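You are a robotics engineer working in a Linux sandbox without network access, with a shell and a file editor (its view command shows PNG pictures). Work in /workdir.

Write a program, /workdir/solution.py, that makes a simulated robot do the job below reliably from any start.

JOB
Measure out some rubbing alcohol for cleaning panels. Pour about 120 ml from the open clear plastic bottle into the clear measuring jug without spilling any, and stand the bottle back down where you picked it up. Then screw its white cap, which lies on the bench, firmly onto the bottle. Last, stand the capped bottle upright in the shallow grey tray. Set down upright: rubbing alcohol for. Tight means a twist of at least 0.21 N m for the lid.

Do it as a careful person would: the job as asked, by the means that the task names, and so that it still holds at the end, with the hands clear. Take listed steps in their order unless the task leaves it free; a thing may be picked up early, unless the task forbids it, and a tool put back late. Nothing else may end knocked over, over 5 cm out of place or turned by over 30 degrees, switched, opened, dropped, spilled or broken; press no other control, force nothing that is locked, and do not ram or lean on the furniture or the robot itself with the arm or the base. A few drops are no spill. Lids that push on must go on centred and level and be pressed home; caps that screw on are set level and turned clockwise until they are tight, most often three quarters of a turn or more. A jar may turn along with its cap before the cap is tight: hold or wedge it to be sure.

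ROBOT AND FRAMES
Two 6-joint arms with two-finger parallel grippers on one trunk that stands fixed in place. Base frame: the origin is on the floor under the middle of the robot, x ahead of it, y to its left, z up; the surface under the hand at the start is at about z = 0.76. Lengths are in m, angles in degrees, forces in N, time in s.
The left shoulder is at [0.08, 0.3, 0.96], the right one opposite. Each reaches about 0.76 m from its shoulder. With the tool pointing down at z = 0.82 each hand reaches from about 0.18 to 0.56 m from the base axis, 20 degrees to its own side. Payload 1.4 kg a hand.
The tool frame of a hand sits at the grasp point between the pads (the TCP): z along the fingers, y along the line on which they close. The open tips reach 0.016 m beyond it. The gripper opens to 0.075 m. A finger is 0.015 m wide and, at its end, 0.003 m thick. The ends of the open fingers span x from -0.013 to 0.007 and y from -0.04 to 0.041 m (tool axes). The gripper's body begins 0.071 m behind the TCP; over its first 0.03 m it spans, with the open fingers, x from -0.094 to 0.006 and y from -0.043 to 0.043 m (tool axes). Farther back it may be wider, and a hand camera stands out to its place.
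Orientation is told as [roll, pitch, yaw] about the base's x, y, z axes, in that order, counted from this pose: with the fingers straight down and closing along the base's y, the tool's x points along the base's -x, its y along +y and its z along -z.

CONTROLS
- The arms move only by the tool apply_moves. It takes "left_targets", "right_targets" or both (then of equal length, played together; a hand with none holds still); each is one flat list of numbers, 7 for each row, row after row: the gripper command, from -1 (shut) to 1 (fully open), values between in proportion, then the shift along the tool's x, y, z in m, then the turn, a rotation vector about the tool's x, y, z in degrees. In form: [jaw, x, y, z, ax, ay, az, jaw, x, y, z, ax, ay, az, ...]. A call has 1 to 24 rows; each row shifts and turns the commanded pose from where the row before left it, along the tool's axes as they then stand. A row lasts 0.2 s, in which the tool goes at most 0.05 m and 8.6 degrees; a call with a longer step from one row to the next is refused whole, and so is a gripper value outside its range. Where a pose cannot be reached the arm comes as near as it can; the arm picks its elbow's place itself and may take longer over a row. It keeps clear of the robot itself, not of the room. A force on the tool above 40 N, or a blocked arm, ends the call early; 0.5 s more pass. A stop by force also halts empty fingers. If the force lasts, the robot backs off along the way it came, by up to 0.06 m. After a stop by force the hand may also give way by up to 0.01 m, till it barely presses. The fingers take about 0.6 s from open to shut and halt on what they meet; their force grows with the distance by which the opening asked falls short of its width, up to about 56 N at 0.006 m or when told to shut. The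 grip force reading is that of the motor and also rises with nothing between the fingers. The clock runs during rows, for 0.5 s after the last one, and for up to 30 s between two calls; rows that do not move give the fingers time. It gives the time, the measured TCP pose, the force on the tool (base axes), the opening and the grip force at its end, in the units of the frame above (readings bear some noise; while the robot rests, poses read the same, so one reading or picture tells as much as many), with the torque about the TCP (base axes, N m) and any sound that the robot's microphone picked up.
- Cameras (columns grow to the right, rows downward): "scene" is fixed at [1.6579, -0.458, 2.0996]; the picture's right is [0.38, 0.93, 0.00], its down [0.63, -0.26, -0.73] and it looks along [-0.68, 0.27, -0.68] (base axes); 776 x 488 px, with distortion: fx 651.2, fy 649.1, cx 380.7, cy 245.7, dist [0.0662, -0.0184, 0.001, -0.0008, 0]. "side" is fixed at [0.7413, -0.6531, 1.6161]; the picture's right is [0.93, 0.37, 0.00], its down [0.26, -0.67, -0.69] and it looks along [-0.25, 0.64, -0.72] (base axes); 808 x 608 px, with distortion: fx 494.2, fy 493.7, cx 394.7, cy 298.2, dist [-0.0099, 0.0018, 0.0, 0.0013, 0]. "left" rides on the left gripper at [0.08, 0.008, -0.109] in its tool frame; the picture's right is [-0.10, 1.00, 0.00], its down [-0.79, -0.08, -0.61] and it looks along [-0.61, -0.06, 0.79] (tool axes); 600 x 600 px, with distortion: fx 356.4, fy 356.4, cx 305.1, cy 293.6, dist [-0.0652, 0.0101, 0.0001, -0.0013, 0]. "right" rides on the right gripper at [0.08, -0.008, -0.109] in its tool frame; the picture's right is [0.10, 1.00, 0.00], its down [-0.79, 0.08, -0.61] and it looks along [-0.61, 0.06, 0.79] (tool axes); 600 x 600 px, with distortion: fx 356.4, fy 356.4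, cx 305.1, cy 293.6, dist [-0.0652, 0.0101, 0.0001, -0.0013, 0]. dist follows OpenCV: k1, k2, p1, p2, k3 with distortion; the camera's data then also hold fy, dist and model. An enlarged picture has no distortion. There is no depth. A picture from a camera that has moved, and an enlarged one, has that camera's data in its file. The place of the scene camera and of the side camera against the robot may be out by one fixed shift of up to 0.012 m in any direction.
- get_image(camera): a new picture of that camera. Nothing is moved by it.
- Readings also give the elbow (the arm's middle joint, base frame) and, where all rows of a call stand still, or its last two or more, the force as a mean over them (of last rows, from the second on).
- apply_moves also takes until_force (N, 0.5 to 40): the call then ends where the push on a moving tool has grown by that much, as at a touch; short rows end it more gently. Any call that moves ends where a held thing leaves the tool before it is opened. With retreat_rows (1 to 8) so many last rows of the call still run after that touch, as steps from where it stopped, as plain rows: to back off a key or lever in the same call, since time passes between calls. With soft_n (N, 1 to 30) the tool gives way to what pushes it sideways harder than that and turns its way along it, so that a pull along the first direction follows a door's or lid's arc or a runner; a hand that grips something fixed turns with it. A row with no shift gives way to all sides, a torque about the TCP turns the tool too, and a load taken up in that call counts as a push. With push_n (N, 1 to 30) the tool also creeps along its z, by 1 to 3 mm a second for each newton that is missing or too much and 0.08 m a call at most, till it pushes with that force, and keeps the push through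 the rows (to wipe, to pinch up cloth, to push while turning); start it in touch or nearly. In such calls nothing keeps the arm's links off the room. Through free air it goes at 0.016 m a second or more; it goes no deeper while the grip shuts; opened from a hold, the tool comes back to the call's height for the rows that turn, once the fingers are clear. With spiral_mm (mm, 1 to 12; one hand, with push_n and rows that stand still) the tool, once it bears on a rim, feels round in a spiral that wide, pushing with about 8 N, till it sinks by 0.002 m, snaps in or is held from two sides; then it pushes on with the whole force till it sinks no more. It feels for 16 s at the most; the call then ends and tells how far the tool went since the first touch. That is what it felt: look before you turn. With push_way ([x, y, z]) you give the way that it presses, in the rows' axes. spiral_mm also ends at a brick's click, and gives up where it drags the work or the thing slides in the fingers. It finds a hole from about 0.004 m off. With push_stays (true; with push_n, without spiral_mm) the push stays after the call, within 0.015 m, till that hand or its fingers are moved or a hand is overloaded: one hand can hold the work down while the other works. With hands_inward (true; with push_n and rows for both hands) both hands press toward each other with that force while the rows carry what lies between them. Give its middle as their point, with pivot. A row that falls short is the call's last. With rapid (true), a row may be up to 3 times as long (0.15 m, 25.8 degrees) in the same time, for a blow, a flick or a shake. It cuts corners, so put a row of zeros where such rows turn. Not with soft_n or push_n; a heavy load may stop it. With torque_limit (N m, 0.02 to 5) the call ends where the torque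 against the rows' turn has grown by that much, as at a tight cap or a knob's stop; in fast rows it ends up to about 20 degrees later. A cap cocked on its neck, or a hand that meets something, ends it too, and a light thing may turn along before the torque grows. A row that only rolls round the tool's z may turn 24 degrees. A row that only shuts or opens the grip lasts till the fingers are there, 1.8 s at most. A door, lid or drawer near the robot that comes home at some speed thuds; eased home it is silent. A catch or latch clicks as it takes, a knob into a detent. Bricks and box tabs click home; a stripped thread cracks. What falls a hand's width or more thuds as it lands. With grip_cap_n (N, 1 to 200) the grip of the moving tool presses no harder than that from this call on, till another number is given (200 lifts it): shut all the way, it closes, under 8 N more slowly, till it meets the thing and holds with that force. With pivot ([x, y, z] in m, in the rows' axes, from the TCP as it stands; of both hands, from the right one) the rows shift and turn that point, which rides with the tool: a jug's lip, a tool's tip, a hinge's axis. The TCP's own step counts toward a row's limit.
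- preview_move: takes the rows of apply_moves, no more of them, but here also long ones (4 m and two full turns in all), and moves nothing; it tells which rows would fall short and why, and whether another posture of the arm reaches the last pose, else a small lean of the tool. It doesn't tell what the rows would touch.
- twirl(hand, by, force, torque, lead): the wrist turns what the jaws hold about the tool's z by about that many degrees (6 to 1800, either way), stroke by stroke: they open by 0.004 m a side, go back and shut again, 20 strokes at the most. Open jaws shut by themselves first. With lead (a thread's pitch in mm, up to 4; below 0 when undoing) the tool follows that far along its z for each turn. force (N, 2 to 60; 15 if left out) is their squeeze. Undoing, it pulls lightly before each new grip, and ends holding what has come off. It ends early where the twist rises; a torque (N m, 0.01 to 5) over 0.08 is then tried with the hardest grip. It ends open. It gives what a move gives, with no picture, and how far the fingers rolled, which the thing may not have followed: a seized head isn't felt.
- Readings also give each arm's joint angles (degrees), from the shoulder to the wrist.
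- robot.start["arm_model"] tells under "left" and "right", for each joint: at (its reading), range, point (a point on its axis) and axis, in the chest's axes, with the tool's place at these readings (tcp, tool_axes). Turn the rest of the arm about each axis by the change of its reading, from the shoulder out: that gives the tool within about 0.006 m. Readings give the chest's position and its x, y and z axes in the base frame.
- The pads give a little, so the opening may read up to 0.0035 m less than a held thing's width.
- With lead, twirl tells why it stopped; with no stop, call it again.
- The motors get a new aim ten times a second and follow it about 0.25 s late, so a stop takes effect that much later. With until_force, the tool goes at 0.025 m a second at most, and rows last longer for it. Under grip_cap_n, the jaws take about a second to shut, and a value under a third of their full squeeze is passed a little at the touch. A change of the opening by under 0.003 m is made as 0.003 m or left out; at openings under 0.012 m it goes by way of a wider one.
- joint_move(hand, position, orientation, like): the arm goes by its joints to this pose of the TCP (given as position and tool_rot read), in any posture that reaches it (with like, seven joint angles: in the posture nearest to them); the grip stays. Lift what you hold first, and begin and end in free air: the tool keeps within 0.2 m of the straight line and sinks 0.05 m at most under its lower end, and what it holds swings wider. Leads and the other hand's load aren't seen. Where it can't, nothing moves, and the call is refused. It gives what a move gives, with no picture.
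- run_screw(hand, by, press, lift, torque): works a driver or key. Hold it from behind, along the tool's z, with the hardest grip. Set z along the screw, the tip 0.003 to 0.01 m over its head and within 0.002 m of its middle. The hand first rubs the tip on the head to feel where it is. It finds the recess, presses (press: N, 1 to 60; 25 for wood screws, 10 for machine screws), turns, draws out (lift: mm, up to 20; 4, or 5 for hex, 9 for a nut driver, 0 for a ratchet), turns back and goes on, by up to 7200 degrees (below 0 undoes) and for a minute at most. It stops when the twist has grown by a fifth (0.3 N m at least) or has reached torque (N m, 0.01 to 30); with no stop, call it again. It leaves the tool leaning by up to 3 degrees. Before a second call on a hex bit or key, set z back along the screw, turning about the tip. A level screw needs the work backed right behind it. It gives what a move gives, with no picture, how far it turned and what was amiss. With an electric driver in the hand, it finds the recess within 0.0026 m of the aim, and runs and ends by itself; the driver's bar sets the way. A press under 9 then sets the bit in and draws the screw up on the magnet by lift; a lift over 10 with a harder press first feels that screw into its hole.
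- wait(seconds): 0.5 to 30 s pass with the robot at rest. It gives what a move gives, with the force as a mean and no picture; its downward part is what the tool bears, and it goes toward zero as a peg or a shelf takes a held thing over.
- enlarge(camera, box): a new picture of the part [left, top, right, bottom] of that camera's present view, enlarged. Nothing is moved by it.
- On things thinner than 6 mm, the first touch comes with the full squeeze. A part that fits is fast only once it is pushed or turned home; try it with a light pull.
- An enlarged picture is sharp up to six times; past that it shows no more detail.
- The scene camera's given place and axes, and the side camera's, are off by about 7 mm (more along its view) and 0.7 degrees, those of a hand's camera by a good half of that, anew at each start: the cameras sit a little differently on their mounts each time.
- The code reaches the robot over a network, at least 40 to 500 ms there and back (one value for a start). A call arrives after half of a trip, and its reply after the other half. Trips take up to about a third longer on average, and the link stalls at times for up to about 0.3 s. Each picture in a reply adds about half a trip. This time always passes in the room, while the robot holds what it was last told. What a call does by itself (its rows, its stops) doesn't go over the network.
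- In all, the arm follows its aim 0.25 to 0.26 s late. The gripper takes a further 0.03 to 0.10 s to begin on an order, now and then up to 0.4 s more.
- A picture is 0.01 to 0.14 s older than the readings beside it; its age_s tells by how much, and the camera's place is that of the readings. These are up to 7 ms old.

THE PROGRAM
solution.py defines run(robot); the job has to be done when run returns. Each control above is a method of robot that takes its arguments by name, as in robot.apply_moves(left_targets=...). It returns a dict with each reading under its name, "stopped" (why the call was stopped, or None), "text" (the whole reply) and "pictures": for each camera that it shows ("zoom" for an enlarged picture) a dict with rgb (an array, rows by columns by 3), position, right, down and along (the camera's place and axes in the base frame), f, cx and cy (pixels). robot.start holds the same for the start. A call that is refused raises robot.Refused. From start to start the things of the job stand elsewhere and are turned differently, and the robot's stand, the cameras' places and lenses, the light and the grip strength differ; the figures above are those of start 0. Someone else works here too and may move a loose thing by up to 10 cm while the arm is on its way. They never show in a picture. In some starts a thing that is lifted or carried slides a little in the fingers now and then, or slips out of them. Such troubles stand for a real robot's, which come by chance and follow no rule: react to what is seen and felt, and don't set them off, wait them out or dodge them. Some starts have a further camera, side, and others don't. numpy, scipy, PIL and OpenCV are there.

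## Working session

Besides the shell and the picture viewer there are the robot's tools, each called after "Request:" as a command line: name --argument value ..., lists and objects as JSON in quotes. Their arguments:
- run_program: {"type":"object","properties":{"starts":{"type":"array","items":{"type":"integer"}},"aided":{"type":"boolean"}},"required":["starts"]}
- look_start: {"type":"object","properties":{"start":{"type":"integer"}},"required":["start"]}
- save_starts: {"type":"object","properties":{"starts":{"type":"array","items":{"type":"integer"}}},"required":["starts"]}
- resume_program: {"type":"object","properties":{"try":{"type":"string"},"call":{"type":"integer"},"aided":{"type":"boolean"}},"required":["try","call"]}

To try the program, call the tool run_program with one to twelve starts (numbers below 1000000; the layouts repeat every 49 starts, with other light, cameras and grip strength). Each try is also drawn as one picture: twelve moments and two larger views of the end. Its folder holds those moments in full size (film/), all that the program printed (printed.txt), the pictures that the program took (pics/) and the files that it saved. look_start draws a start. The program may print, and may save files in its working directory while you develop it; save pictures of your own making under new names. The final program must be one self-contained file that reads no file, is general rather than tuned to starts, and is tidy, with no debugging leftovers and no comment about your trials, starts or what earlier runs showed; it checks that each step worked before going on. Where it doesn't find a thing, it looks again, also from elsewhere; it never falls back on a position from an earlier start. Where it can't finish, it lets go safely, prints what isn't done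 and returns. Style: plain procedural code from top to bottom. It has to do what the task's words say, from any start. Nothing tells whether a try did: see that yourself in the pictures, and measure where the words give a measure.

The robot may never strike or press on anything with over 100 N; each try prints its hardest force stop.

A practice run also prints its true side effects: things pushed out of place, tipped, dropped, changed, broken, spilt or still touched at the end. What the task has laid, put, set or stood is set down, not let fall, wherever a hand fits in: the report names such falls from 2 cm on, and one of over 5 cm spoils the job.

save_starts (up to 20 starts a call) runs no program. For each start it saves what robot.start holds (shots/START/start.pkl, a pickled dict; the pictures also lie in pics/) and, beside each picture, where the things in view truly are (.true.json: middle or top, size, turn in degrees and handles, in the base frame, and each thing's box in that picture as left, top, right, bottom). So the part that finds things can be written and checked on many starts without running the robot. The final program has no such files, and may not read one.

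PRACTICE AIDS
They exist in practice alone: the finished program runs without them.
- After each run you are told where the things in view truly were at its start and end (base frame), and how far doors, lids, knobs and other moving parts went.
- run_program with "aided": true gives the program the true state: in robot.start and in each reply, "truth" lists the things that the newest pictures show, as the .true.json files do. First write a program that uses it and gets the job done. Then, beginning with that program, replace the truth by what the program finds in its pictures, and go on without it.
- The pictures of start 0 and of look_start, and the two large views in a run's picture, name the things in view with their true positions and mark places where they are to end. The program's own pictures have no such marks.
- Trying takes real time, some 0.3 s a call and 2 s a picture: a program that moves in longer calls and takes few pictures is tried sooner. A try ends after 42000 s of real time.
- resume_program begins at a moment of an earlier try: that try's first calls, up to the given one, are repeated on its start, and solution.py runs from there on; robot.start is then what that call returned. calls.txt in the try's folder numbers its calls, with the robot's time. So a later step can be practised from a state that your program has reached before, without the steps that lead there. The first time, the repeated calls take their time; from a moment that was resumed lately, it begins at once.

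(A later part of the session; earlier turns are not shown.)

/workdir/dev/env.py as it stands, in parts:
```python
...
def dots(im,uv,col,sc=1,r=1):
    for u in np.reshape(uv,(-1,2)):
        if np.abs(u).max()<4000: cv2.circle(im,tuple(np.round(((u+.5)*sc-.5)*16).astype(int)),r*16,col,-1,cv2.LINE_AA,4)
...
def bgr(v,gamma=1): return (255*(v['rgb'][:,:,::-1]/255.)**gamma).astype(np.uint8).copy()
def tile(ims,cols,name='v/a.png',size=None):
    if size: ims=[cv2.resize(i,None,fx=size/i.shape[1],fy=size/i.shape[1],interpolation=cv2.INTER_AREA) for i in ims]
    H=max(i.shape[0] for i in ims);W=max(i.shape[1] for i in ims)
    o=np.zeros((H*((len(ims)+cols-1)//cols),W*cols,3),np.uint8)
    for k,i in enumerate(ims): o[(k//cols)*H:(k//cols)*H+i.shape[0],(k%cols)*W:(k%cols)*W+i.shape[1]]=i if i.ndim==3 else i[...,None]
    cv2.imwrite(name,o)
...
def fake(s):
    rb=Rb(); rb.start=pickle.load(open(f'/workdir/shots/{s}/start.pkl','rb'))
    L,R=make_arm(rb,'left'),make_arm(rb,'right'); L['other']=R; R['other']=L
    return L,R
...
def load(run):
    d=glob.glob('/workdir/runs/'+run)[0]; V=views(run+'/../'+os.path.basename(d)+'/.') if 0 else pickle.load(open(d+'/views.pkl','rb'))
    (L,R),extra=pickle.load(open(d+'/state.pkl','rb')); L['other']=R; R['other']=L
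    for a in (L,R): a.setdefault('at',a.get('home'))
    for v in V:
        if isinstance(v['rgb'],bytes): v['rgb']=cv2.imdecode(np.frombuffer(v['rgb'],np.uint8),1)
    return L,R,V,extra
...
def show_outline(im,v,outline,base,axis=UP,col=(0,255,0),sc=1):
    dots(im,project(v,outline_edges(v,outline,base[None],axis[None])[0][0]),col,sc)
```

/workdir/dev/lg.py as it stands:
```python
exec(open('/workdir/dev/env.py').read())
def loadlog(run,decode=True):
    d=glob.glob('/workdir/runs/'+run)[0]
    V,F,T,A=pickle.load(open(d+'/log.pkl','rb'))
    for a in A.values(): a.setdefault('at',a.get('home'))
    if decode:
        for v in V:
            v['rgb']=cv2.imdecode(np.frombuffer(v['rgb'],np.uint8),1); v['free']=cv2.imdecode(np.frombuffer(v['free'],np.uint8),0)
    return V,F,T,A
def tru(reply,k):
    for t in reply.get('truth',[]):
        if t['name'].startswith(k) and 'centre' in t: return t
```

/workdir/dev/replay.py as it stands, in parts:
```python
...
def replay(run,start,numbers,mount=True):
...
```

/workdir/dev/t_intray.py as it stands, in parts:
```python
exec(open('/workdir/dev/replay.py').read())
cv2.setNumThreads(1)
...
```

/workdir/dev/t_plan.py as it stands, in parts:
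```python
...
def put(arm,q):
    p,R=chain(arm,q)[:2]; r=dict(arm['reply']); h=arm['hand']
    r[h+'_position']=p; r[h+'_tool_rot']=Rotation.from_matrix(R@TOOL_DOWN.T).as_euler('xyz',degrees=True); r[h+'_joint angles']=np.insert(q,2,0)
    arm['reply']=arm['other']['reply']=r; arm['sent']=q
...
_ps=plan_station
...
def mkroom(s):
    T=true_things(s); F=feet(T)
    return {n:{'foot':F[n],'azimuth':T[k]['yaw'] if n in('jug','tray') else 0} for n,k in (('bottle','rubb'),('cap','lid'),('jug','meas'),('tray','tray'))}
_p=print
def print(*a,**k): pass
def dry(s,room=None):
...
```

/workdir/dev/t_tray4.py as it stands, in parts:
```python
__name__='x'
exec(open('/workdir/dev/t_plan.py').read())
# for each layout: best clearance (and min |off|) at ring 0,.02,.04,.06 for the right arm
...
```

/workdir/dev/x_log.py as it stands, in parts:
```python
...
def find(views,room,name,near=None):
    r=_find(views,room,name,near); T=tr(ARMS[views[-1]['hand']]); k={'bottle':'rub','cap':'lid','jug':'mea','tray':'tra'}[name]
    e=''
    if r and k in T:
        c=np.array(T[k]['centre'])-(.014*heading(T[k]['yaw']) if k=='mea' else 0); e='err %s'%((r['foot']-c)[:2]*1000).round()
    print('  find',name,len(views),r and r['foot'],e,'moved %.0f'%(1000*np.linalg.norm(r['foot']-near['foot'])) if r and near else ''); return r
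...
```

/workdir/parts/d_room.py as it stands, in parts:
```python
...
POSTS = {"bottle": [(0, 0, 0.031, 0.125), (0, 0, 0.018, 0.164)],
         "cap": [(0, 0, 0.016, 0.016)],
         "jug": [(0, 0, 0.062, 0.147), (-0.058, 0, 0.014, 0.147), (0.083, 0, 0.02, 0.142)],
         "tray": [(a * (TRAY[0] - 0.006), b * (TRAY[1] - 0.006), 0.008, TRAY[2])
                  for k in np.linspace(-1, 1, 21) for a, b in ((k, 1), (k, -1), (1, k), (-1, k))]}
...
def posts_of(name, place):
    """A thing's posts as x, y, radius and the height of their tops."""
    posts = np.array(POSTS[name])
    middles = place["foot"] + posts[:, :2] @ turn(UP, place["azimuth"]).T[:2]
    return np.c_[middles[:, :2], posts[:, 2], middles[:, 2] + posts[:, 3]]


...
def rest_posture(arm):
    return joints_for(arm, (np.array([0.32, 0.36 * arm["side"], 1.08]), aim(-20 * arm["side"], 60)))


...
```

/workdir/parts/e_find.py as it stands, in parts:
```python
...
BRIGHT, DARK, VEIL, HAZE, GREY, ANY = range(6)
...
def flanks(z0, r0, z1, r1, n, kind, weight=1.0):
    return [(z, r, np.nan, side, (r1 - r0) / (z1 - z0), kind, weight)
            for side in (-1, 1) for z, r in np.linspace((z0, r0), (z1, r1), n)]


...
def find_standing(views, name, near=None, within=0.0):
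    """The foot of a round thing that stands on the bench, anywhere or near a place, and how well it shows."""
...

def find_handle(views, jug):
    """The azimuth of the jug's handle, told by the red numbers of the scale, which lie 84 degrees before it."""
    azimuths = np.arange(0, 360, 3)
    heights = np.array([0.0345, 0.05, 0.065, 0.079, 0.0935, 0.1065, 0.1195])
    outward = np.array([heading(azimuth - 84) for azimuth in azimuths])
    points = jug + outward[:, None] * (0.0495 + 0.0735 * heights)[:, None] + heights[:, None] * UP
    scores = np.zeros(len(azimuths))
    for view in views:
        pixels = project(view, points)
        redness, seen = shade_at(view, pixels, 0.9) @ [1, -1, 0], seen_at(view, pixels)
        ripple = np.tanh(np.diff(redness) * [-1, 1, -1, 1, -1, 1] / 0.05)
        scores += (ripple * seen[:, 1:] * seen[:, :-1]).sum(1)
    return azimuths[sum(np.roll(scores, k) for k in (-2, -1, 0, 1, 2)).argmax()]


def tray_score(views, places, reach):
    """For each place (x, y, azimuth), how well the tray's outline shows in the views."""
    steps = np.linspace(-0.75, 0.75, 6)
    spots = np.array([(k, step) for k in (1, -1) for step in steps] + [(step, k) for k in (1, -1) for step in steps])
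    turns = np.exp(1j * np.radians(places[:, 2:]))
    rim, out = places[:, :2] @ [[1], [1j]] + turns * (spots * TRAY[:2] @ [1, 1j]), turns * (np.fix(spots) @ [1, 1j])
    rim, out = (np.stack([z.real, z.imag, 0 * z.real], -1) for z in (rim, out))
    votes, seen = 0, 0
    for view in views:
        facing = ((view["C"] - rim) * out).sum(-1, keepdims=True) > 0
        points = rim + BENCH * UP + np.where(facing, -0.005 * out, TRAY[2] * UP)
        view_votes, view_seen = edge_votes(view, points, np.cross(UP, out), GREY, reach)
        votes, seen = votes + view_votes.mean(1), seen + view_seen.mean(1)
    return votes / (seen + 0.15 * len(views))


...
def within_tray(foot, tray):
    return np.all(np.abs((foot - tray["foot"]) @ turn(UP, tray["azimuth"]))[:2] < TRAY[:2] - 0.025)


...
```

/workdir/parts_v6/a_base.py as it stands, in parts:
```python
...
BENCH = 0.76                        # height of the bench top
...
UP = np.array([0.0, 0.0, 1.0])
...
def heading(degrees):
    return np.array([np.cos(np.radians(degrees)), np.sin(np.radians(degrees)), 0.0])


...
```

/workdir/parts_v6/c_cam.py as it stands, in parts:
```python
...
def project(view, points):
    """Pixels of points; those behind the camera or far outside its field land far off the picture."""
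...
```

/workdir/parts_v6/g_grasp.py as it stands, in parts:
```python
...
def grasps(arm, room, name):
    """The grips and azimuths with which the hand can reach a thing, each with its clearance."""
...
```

View /workdir/runs/048_start333/film.png

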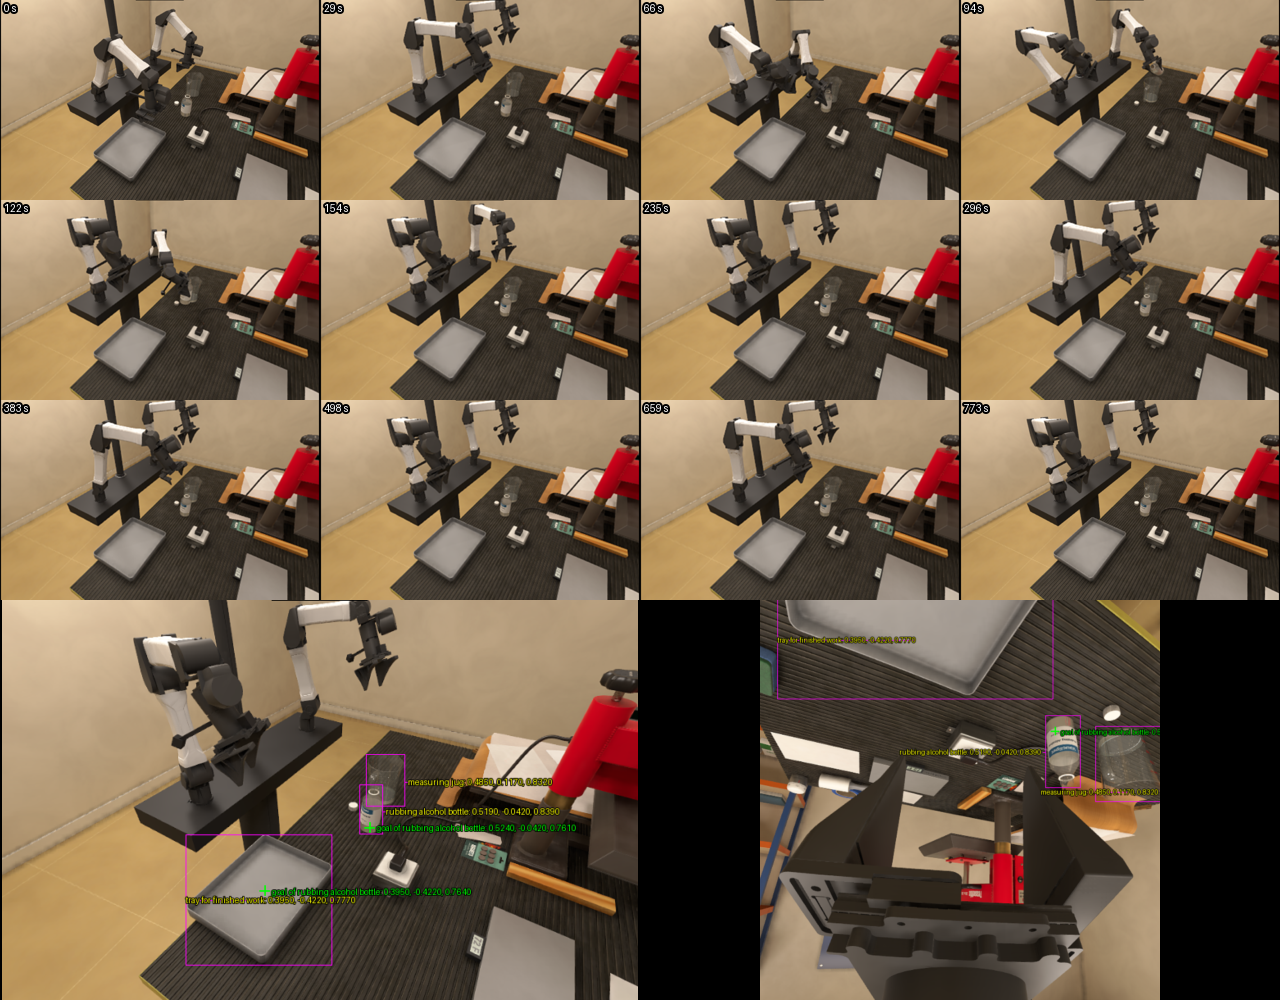

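```bash
cd /workdir && cat /tmp/plan.txt | cut -c1-150; cat dev/x_dry.py | head -30; python3 - <<'EOF'
exec(open('/workdir/dev/env.py').read())
import collections
C=collections.defaultdict(list)
for s in range(49):
    for t in json.load(open(f'/workdir/shots/{s}/pics/000_scene.true.json'))['things']:
        if 'centre' in t: C[t['name']].append([*t['centre'],*t.get('size',[0,0,0])[:3]])
for k,v in C.items():
    v=np.array(v,float); print(k,len(v),v.min(0).round(2),v.max(0).round(2))
EOF
```

```text
0 Sl (0.47,0.12) d35 a110 1s l:screw_/6 T40/-30/c19 e96 11s
1 Sl (0.54,0.02) d84 a100 2s l:screw_/6 T40/+0/c19 e52 10s
2 Sl (0.40,-0.14) d139 a80 3s l:screw_/6 T40/+30/c19 e52 11s
3 Sl (0.46,0.08) d58 a110 2s l:screw_/6 T40/+30/c19 e96 11s
4 Sl (0.45,-0.10) d129 a90 3s l:screw_/6 T40/-10/c19 e55 12s
5 Sl (0.46,-0.10) d74 a90 1s l:screw_/6 T40/-30/c19 e50 10s
6 Sl (0.45,-0.06) d103 a80 1s l:screw_/6 T40/-50/c19 e57 11s
7 Sl (0.43,0.16) d0 a90 0s l:screw_/6 T40/+40/c19 e95 8s
8 Sl (0.48,-0.02) d94 a80 2s l:screw_/6 T40/+0/c19 e51 10s
9 Sl (0.49,0.15) d0 a90 0s l:screw_/6 T40/+50/c19 e77 8s
10 Sl None 12s SlB (0.49,-0.04) d94 a90 1s [Lc c7] l:rest/33/t16/z297 l:go_to/23/t15/z294 l:screw_/6 T40/+20/c19 e52 23s
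11 Sl (0.53,0.06) d193 a90 2s l:screw_/6 T40/+0/c19 e51 11s
12 Sl (0.53,0.04) d188 a90 2s [Lc c9] l:screw_/6 T40/+0/c19 e48 11s
13 Sl (0.48,-0.06) d55 a90 1s l:screw_/6 T40/+0/c19 e52 9s
14 Sl (0.49,0.08) d50 a90 1s l:screw_/6 T40/+50/c19 e71 11s
15 Sl None 6s SlB (0.51,0.06) d22 a80 0s [Lc c12] l:rest/38/t16/z297 l:go_to/23/t15/z293 l:screw_/6 T40/+30/c19 e49 16s
16 Sl (0.49,0.15) d0 a90 0s l:screw_/6 T40/-40/c19 e75 9s
17 Sl (0.50,0.08) d104 a100 2s l:screw_/6 T40/-30/c19 e77 11s
18 Sl None 6s Sr (0.36,-0.10) d103 a-70 2s r:screw_/6 r:go_to/35/z120 T40/-40/c19 e98 19s
19 Sl (0.45,-0.10) d178 a90 1s l:screw_/6 T40/-10/c19 e54 9s
20 Sl (0.42,-0.12) d116 a80 1s l:screw_/6 T40/+20/c19 e54 11s
21 Sl (0.49,-0.04) d166 a90 2s l:screw_/6 T40/+0/c19 e56 10s
22 Sl (0.45,0.10) d75 a80 1s [Rb c11] l:screw_/6 T40/-40/c19 e79 10s
23 Sl (0.52,-0.00) d34 a100 1s l:screw_/6 T40/-20/c19 e58 10s
24 Sl (0.48,-0.04) d48 a100 1s l:screw_/6 T40/-40/c18 e68 10s
25 Sl (0.50,0.08) d42 a90 1s [Rb c11] l:screw_/6 T40/+30/c19 e68 10s
26 Sl (0.43,-0.12) d108 a80 8s [Lc c11] l:screw_/6 T40/+20/c19 e46 18s
27 Sl (0.45,0.11) d0 a90 0s l:screw_/6 T40/+40/c19 e88 8s
28 Sl (0.48,0.10) d0 a80 1s l:screw_/6 T40/-40/c19 e68 10s
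29 Sl (0.38,-0.11) d0 a90 0s l:screw_/6 T40/+0/c19 e77 7s
30 Sl (0.55,0.04) d169 a100 2s l:screw_/6 T40/-40/c19 e49 13s
31 Sl (0.52,0.08) d47 a90 1s [Rb c11] l:screw_/6 T40/-30/c18 e59 10s
32 Sl (0.42,-0.10) d0 a90 0s l:screw_/6 T40/-10/c19 e66 8s
33 Sl (0.44,-0.10) d80 a90 2s [Rb c12] l:screw_/6 T40/+0/c18 e60 10s
34 Sl None 6s SlB (0.53,-0.00) d97 a100 2s l:rest/41/t10/z298 l:go_to/23/t10/z294 l:screw_/6 T40/+0/c18 e55 16s
35 Sl (0.45,0.08) d289 a80 8s l:screw_/6 T40/+30/c19 e78 19s
36 Sl (0.48,0.03) d0 a90 0s l:screw_/6 T40/-40/c19 e71 8s
37 Sl (0.48,-0.01) d0 a90 0s l:screw_/6 T40/+20/c18 e64 8s
38 Sl (0.52,0.06) d48 a90 1s l:screw_/6 T40/-40/c19 e57 10s
39 Sl (0.50,-0.02) d33 a90 1s l:screw_/6 T40/-40/c19 e53 10s
40 [Lb c12] Sl (0.50,0.02) d28 a90 3s [Lc c9] l:screw_/6 T40/-30/c18 e61 12s
41 Sl (0.48,-0.06) d111 a90 2s [Lc c11] l:screw_/6 T40/+0/c19 e52 10s
42 Sl (0.52,0.14) d0 a90 0s l:screw_/6 T40/+40/c19 e64 8s
43 Sl (0.48,-0.04) d151 a90 1s l:screw_/6 T40/+0/c19 e56 10s
44 Sl (0.50,0.10) d0 a100 0s l:screw_/6 T40/+20/c19 e79 7s
45 Sl (0.48,0.02) d161 a90 1s l:screw_/6 T40/-30/c19 e68 11s
46 Sl (0.52,0.06) d44 a100 1s l:screw_/6 T40/-30/c19 e69 10s
47 Sl (0.53,0.02) d161 a100 2s l:screw_/6 T40/+0/c19 e57 10s
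48 Sl (0.43,0.03) d0 a90 0s l:screw_/6 T40/+40/c19 e87 9s
DRY=[0]
def let_flow(arm,jug,way,tilt,volume):
    tilt_bottle(arm,jug,way,66,16); DRY[0]=120; return 66
_wet=look_at_jug
def look_at_jug(w,g): return _wet(w,g)*0+DRY[0]
rubbing alcohol bottle 49 [ 0.38 -0.28  0.84  0.06  0.06  0.16] [0.65 0.16 0.84 0.06 0.06 0.16]
measuring jug 49 [0.36 0.02 0.83 0.17 0.12 0.14] [0.6  0.45 0.83 0.17 0.12 0.14]
tray for finished work 49 [ 0.36 -0.58  0.78  0.3   0.24  0.04] [ 0.62 -0.15  0.78  0.3   0.24  0.04]
lid 49 [ 0.38 -0.08  0.77  0.03  0.03  0.02] [0.58 0.17 0.77 0.03 0.03 0.02]
press plug 48 [ 0.62 -0.3   0.81  0.03  0.04  0.04] [ 0.82 -0.05  0.81  0.03  0.04  0.04]
press cord 28 [ 0.69 -0.02  0.86  0.    0.    0.  ] [0.84 0.23 0.86 0.   0.   0.  ]
tongs arm 3 [0.7  0.52 0.77 0.   0.   0.  ] [0.75 0.52 0.77 0.   0.   0.  ]
bamboo tongs 3 [0.71 0.53 0.77 0.15 0.01 0.01] [0.76 0.53 0.77 0.15 0.01 0.01]
dog transfer 5 [0.8  0.3  0.89 0.   0.   0.  ] [0.8  0.4  0.89 0.   0.   0.  ]
long non-stick sheet 5 [0.82 0.29 0.86 0.   0.   0.  ] [0.82 0.39 0.86 0.   0.   0.  ]
short non-stick sheet 4 [0.84 0.26 0.87 0.   0.   0.  ] [0.84 0.36 0.87 0.   0.   0.  ]
sponge 7 [ 0.6  -0.76  0.78  0.    0.    0.  ] [ 0.75 -0.51  0.78  0.    0.    0.  ]
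torn paper scrap 3 [0.77 0.1  0.76 0.   0.   0.  ] [0.77 0.1  0.76 0.   0.   0.  ]
printed metal plaque 1 [0.81 0.06 0.76 0.05 0.08 0.  ] [0.81 0.06 0.76 0.05 0.08 0.  ]
butcher paper 1 [0.91 0.4  0.89 0.   0.   0.  ] [0.91 0.4  0.89 0.   0.   0.  ]
magnet pack 1 [0.8  0.02 0.76 0.08 0.11 0.01] [0.8  0.02 0.76 0.08 0.11 0.01]
```

```bash
cd /workdir && cat > dev/t_333.py <<'EOF'
__name__='x'
exec(open('/workdir/dev/t_plan.py').read())
room=mkroom(333); room['jug']={'foot':np.array([.485,.117,.76])-.014*heading(-95),'azimuth':-95}
L,R=fake(0); put(L,rest_posture(L)); put(R,rest_posture(R)); ROOM=room
_p(room)
for a in (L,R):
    _p(a['hand'],'cap grasps',sorted([(round(c*1000),round(o[1])) for c,o in grasps(a,room,'cap')])[::-1][:6])
    nb={k:v for k,v in room.items() if k!='bottle'}
    _p(a['hand'],'cap grasps no bottle',sorted([(round(c*1000),round(o[1])) for c,o in grasps(a,nb,'cap')])[::-1][:6])
    _p(a['hand'],'bottle grasps',sorted([(round(c*1000),round(o[1])) for c,o in grasps(a,room,'bottle')])[::-1][:6])
    _p('station w/o cap',_ps(a,{k:v for k,v in room.items() if k!='cap'}))
EOF
python3 dev/t_333.py
cat > dev/t_mc.py <<'EOF'
# t_mc.py first last step : dry runs with one thing moved
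__name__='x'
exec(open('/workdir/dev/t_plan.py').read())
def apart(room,name):
    a=posts_of(name,room[name])
    for n in room:
        if n!=name:
            b=posts_of(n,room[n])
            if (cdist(a[:,:2],b[:,:2])-a[:,2:3]-b[:,2]).min()<.01: return False
    return all(not within_tray(room[n]['foot'],room['tray']) for n in ('bottle','cap','jug'))
def case(k):
    g=np.random.default_rng(k); s=k%49; name=('jug','jug','cap','bottle','tray')[g.integers(5)]
    room=mkroom(s); x0=room['cap']['foot'][0]; f=room[name]['foot']
    for _ in range(200):
        d=g.uniform(.05,.1)*heading(g.uniform(0,360)); room[name]['foot']=f+d
        if apart(room,name) and x0-.07<(f+d)[0]<x0+.2: break
    return s,name,d,room
if sys.argv[1]=='list': ks=map(int,sys.argv[2:])
elif sys.argv[1]=='none': ks=[]
else: ks=range(*map(int,sys.argv[1:4]))
for k in ks:
    s,name,d,room=case(k); _p(k,name,(d[:2]*1000).round(),end=' '); dry(s,room)
EOF
export OMP_NUM_THREADS=1 OPENBLAS_NUM_THREADS=1; (nohup python3 dev/t_mc.py 0 196 2 > /tmp/mc0 2>&1 & nohup python3 dev/t_mc.py 1 196 2 > /tmp/mc1 2>&1 &) ; sleep 1
```

```text
{'bottle': {'foot': array([ 0.524, -0.042,  0.76 ]), 'azimuth': 0}, 'cap': {'foot': array([0.43, 0.02, 0.76]), 'azimuth': 0}, 'jug': {'foot': array([0.4862, 0.1309, 0.76  ]), 'azimuth': -95}, 'tray': {'foot': array([ 0.395, -0.422,  0.76 ]), 'azimuth': 90.0}}
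left cap grasps [(16, 38), (15, 23), (12, 38), (7, 13), (5, 23), (1, 3)]
left cap grasps no bottle [(21, 38), (15, 38), (15, 23), (7, 13), (5, 23), (1, 3)]
left bottle grasps [(24, 24), (20, 24), (20, 24), (14, 14), (13, 14), (13, 14)]
station w/o cap (array([ 0.4362, -0.02  ,  0.76  ]), np.int64(90))
right cap grasps [(18, 31), (15, 51), (15, 41), (13, 21), (12, 51), (12, 41)]
right cap grasps no bottle [(21, 41), (21, 31), (20, 51), (15, 41), (13, 21), (12, 51)]
right bottle grasps [(36, 49), (30, 49), (30, 39), (29, 59), (29, 39), (26, 59)]
station w/o cap (array([ 0.4362, -0.14  ,  0.76  ]), np.int64(-80))
```

Request:
save_starts --starts '[333]'

```text
shots/333: start.pkl, pics/000_scene.true.json, pics/000_right.true.json, pics/000_left.true.json, pics/000_side.true.json
```

```bash
cd /workdir && ls runs/048_start333/pics/ | grep png | head -70 | tr '\n' ' '
```

```text
000_left.png 000_right.png 000_scene.png 000_side.png 004_left.png 007_left.png 009_left.png 012_left.png 015_right.png 018_right.png 020_right.png 023_right.png 027_left.png 032_left.png 037_left.png 042_left.png 044_right.png 047_right.png 054_right.png 055_left.png 058_left.png 059_zoom.png 061_zoom.png 063_zoom.png 066_zoom.png 068_zoom.png 070_zoom.png 072_zoom.png 074_zoom.png 078_zoom.png 081_zoom.png 083_zoom.png 085_zoom.png 087_zoom.png 089_zoom.png 093_zoom.png 102_left.png 115_left.png 120_left.png 122_left.png 124_left.png 127_left.png 130_right.png 132_right.png 135_right.png 137_right.png 145_left.png 147_left.png 150_left.png 152_left.png 155_right.png 157_right.png 160_right.png 162_right.png 170_left.png 172_left.png 174_left.png 177_left.png 180_right.png 182_right.png 184_right.png 187_right.png 190_left.png 192_left.png 195_left.png 197_left.png 200_right.png 202_right.png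 205_right.png 207_right.png 
```

```bash
cd /workdir && cat > dev/t_333b.py <<'EOF'
exec(open('/workdir/dev/replay.py').read())
cv2.setNumThreads(1)
arms,V=replay('048_start333',333,[*range(1,24),44,47,54,*range(120,138)])
room={}
for n in POSTS: room[n]=find(V[:8],room,n)
print(room)
for v in V[8:11]: print(v['n'],find([v],room,'jug',room['jug']))
print('round',{n:find(V[11:],room,n) for n in POSTS})
pickle.dump(V,open('/tmp/v333.pkl','wb'))
tile([bgr(v) for v in V[8:11]],3,'/tmp/a.png')
EOF
python3 dev/t_333b.py
```

```text
{'bottle': {'foot': array([ 0.5245, -0.0428,  0.76  ]), 'azimuth': 0.0}, 'cap': {'foot': array([0.4334, 0.0182, 0.76  ]), 'azimuth': 0.0}, 'jug': {'foot': array([0.4791, 0.2051, 0.76  ]), 'azimuth': np.int64(264)}, 'tray': {'foot': array([ 0.3995, -0.4238,  0.76  ]), 'azimuth': np.float64(90.33233073933567)}}
044_right {'foot': array([0.4933, 0.1348, 0.76  ]), 'azimuth': np.int64(213)}
047_right {'foot': array([0.4902, 0.1326, 0.76  ]), 'azimuth': np.int64(261)}
054_right {'foot': array([0.4915, 0.1316, 0.76  ]), 'azimuth': np.int64(258)}
round {'bottle': {'foot': array([ 0.519 , -0.0422,  0.76  ]), 'azimuth': 0.0}, 'cap': {'foot': array([0.4342, 0.0191, 0.76  ]), 'azimuth': 0.0}, 'jug': {'foot': array([0.4933, 0.1308, 0.76  ]), 'azimuth': np.int64(264)}, 'tray': {'foot': array([ 0.3991, -0.4236,  0.76  ]), 'azimuth': np.float64(90.14325887675496)}}
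```

View /tmp/a.png

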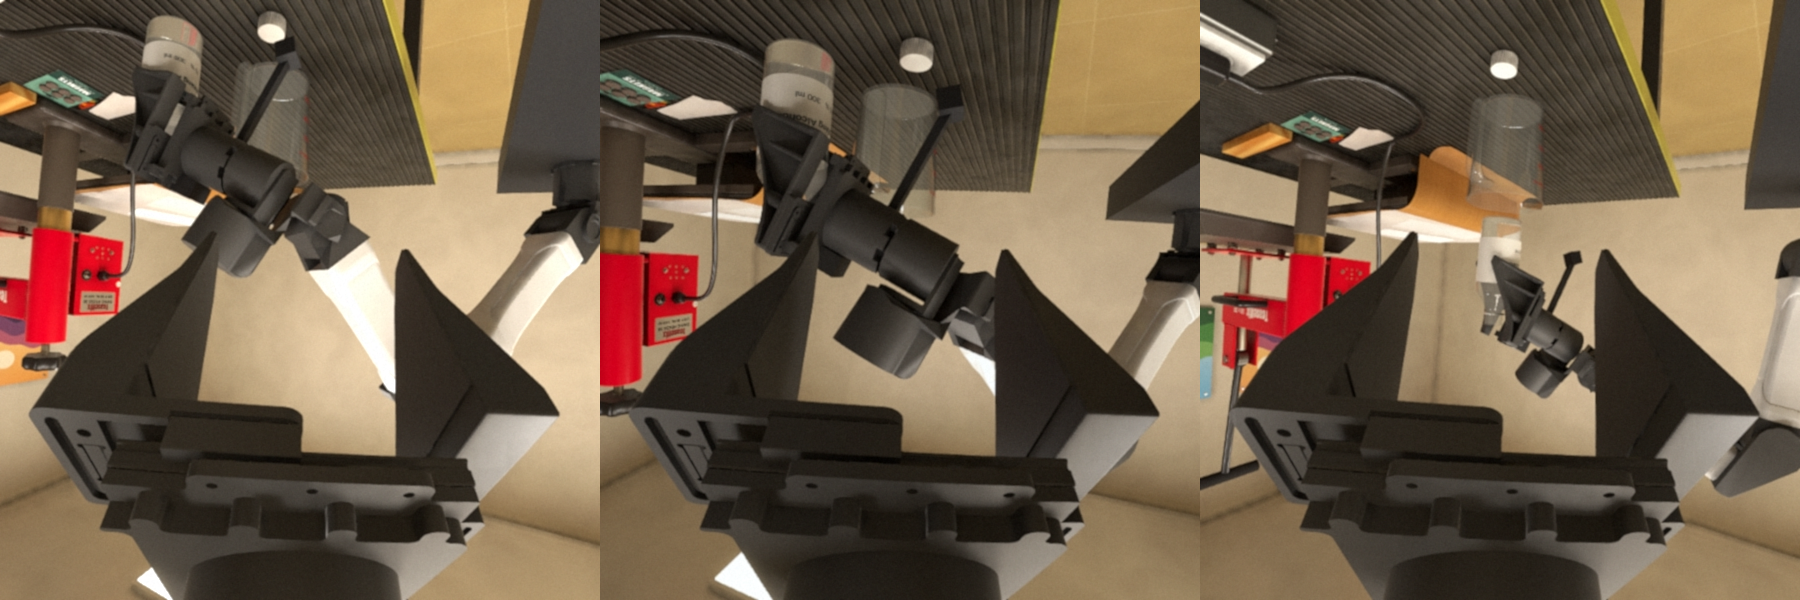

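```bash
cd /workdir && cat > /tmp/t.py <<'EOF'
exec(open('/workdir/dev/lg.py').read())
cv2.setNumThreads(1)
for d in sorted(glob.glob('runs/03[46-9]*/log.pkl')+glob.glob('runs/040*/log.pkl')):
    V,F,T,A=pickle.load(open(d,'rb')); tt={}; o=[]; W=[]
    for v in V:
        tt.update(v['truth'])
        if 'still_there' in v['tag'] and 'bring_to_jug' in v['tag']:
            v['rgb']=cv2.imdecode(np.frombuffer(v['rgb'],np.uint8),1); v['free']=cv2.imdecode(np.frombuffer(v['free'],np.uint8),0)
            y=tt['mea']['yaw']; j=np.r_[tt['mea']['centre'][:2],BENCH]-.014*heading(y)
            p,s=find_standing([v],'jug',j,.02); W.append(v)
            o.append('%4.0f'%((find_handle([v],p)-y+180)%360-180))
    print(d[5:17],*o,'all %4.0f'%((find_handle(W,p)-y+180)%360-180),'yaw',y,flush=True)
EOF
python3 /tmp/t.py; sleep 330; wc -l /tmp/mc0 /tmp/mc1; grep -h '!!!!' /tmp/mc0 /tmp/mc1 | cut -c1-260
```

```text
034_start206   -6    3 all    6 yaw -87.0
034_start211   -7 -166 all  -16 yaw -107.0
034_start214   -1   -1 all   -1 yaw -68.0
034_start230    4   -2 all   -2 yaw 146.0
036_start253   -6    6 all    6 yaw 0.0
036_start264  -11   -2 all   -5 yaw 44.0
036_start266    3  153 all   15 yaw -162.0
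036_start275    1   -5 all   -2 yaw 92.0
037_start296   -4   -4 all   -4 yaw -2.0
037_start298   -9   -6 all   -6 yaw 39.0
037_start306   -3  108 all    6 yaw -105.0
037_start329   -3   -9 all   -6 yaw -93.0
038_start295    3    0 all    0 yaw 162.0
038_start297   -3   93 all    3 yaw -153.0
038_start299    2    2 all    2 yaw 151.0
038_start343 -153   60 all  123 yaw -126.0
039_start300  -11  -14 all  -11 yaw -109.0
039_start303 -125  -74 all  -68 yaw 68.0
039_start307   -9   -6 all   -6 yaw -114.0
039_start308    3   -3 all   -6 yaw 147.0
040_start310  -10    2 all    2 yaw -179.0
040_start311    6    3 all    3 yaw 102.0
040_start314   -2   -2 all   -2 yaw -154.0
040_start317   -6   -6 all   -6 yaw -93.0
  43 /tmp/mc0
  41 /tmp/mc1
  84 total
64 cap [54. -5.] 15 [Lb] Sl None 4s Sr None 8s !!!! Setback('the hands have no room to screw the cap on') ['screw_cap', 'plan_capping'] e0 15s
35 jug [ 67. -29.] 35 !!!! Setback('neither hand can both take the bottle and tilt it over the jug') ['pour'] e0 0s
```

```bash
cd /workdir && cat > /tmp/t.py <<'EOF'
exec(open('/workdir/dev/lg.py').read())
cv2.setNumThreads(1)
src=open('/workdir/parts/e_find.py').read(); a=src.index('def find_handle'); b=src.index('def tray_score')
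exec(src[a:b].replace('find_handle','hs').replace('return azimuths[sum(np.roll(scores, k) for k in (-2, -1, 0, 1, 2)).argmax()]','return sum(np.roll(scores, k) for k in (-2, -1, 0, 1, 2))'))
def rep(W,p,y):
    s=hs(W,p); near=np.abs((np.arange(0,360,3)-y+180)%360-180)<20
    return '%3.0f/%3.0f'%(s[near].max(),s[~near].max())
for d in sorted(glob.glob('runs/03[46-9]*/log.pkl')+glob.glob('runs/040*/log.pkl')):
    V,F,T,A=pickle.load(open(d,'rb')); tt={}; o=[]
    for v in V:
        tt.update(v['truth'])
        if v['i']<8 or 'still_there' in v['tag'] and 'bring_to_jug' in v['tag']:
            v['rgb']=cv2.imdecode(np.frombuffer(v['rgb'],np.uint8),1); v['free']=cv2.imdecode(np.frombuffer(v['free'],np.uint8),0)
            if v['i']<7: continue
            y=tt['mea']['yaw']; j=np.r_[tt['mea']['centre'][:2],BENCH]-.014*heading(y); W=V[:8] if v['i']==7 else [v]
            p,s=find_standing(W,'jug',j,.02); o.append(rep(W,p,y))
    print(d[5:17],*o,flush=True)
V=pickle.load(open('/tmp/v333.pkl','rb'))
print([rep([v],np.array([.491,.132,.76]),265) for v in V[8:11]])
EOF
python3 /tmp/t.py; grep -h "MOVED.* mea\|MOVED.* tra" runs/*/log.txt | cut -c1-150 | head; python3 - <<'EOF'
exec(open('/workdir/dev/lg.py').read())
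for d in sorted(glob.glob('/workdir/runs/025*/log.pkl')):
    V,F,T,A=pickle.load(open(d,'rb')); last=None
    for x in T:
        t=tru(x[3],'meas')
        if t and (last is None or np.linalg.norm(np.subtract(t['centre'],last))>.01): print(d[-24:-8],x[0],t['centre'],t['yaw']); last=t['centre']
EOF
```

```text
034_start206  15/ 25  30/ 24  29/  5
034_start211   1/ 17  27/ 15   3/  6
034_start214  33/ 17  30/ 25  30/ 26
034_start230  60/ 17  12/  3  25/ 10
036_start253  57/ 30  29/ 22  30/ 18
036_start264 119/ 31  22/ 17  29/ 20
036_start266  69/ 17  19/ 14   6/ 10
036_start275  67/ 17  20/ 18  20/ 18
037_start296 118/ 27  30/ 21  30/ 11
037_start298 101/ 17  25/ 12  28/ 14
037_start306  55/ 20  29/ 12   3/  3
037_start329 173/ 37  30/ 23  30/ 25
038_start295  41/ 18  22/  9  22/  3
038_start297  77/ 27  19/ 13  14/ 15
038_start299  56/ 16  27/ 10  27/  9
038_start343  58/ 14   0/  4   2/  6
039_start300  66/ 21  20/ 15  26/ 21
039_start303  48/ 15  -2/  4   0/ 13
039_start307  72/ 11  27/ 13  24/  8
039_start308  75/ 18  26/ 16  21/ 19
040_start310  37/ 19  14/  5  17/  3
040_start311 107/ 37  13/  8  24/ 15
040_start314  89/ 20  14/  8  19/  7
040_start317  62/ 10  29/ 17  29/ 18
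[' 24/ 10', ' 24/ 10', ' 29/ 14']
  MOVED 657.2 mea [63. 47.  9.] 12 ['command', 'play', 'follow', 'move', 'take_hold']
  MOVED 660.3 mea [10. 34. -2.] 9 ['command', 'play', 'follow', 'move', 'settle']
  MOVED 55.5 mea [73. 42.  0.] 0 ['command', 'play', 'go', 'go_to', 'take_hold']
uns/025_start158 1.9 [0.583, 0.266, 0.832] -50.0
uns/025_start169 1.9 [0.357, 0.225, 0.832] -176.0
uns/025_start169 55.5 [0.43, 0.267, 0.832] -173.0
uns/025_start187 1.6 [0.452, 0.187, 0.832] 81.0
uns/025_start193 1.8 [0.423, 0.234, 0.832] -94.0
```

```bash
cd /workdir && cat > dev/t_handle0.py <<'EOF'
exec(open('/workdir/dev/lg.py').read())
cv2.setNumThreads(1)
S=[]
for d in sorted(glob.glob('runs/03[46-9]*/log.pkl')+glob.glob('runs/040*/log.pkl')):
    V,F,T,A=pickle.load(open(d,'rb')); tt={}; rnd=[]
    for v in V:
        tt.update(v['truth'])
        if 'survey_views<look_round' in v['tag'] and len(rnd)<8: rnd.append(v)
    y=tt['mea']['yaw']; j=np.r_[tt['mea']['centre'][:2],BENCH]-.014*heading(y)
    for kind,W in [('survey',V[:8]),('round',rnd)]+[('one',[v]) for v in V if 'still_there' in v['tag'] and 'bring_to_jug' in v['tag']]:
        X=[{**v,'rgb':cv2.imdecode(np.frombuffer(v['rgb'],np.uint8),1),'free':cv2.imdecode(np.frombuffer(v['free'],np.uint8),0)} for v in W]
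        p,s=find_standing(X,'jug',j,.02)
        S.append((d[5:17],kind,[{k:v[k] for k in('rgb','free','C','A','f','fy','cx','cy','dist')} for v in W],p,y,j))
pickle.dump(S,open('/tmp/handles.pkl','wb'))
EOF
python3 dev/t_handle0.py; cat > /tmp/t.py <<'EOF'
exec(open('/workdir/dev/env.py').read())
S=pickle.load(open('/tmp/handles.pkl','rb'))
ims=[]
for name,kind,W,p,y,j in S:
    if kind=='survey' and name[-3:] in('206','211','343'):
        print(name,(p-j)*1000,y)
        for k in (0,1,3,7):
            v=W[k]; v={**v,'rgb':cv2.imdecode(np.frombuffer(v['rgb'],np.uint8),1)}
            im=cv2.resize(bgr(v,.8),None,fx=2,fy=2,interpolation=cv2.INTER_CUBIC); u=project(v,j+.08*UP)
            show_outline(im,v,np.array(flanks(.04,.009,.125,.009,6,VEIL)),p+.083*heading(y),sc=2)
            h=np.array([0.0345, 0.05, 0.065, 0.079, 0.0935, 0.1065, 0.1195]); dots(im,project(v,p+heading(y-84)*(.0495+.0735*h)[:,None]+h[:,None]*UP),(255,255,0),2,2)
            x,yy=np.clip((u*2).astype(int)-240,0,720); ims.append(im[yy:yy+480,x:x+480])
tile(ims,4,'/tmp/a.png')
EOF
python3 /tmp/t.py; wc -l /tmp/mc0 /tmp/mc1
```

```text
034_start206 [5.5729 2.1538 0.    ] -86.0
034_start211 [7.1604 1.7165 0.    ] -107.0
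038_start343 [5.2876 1.7317 0.    ] -126.0
   51 /tmp/mc0
   51 /tmp/mc1
  102 total
```

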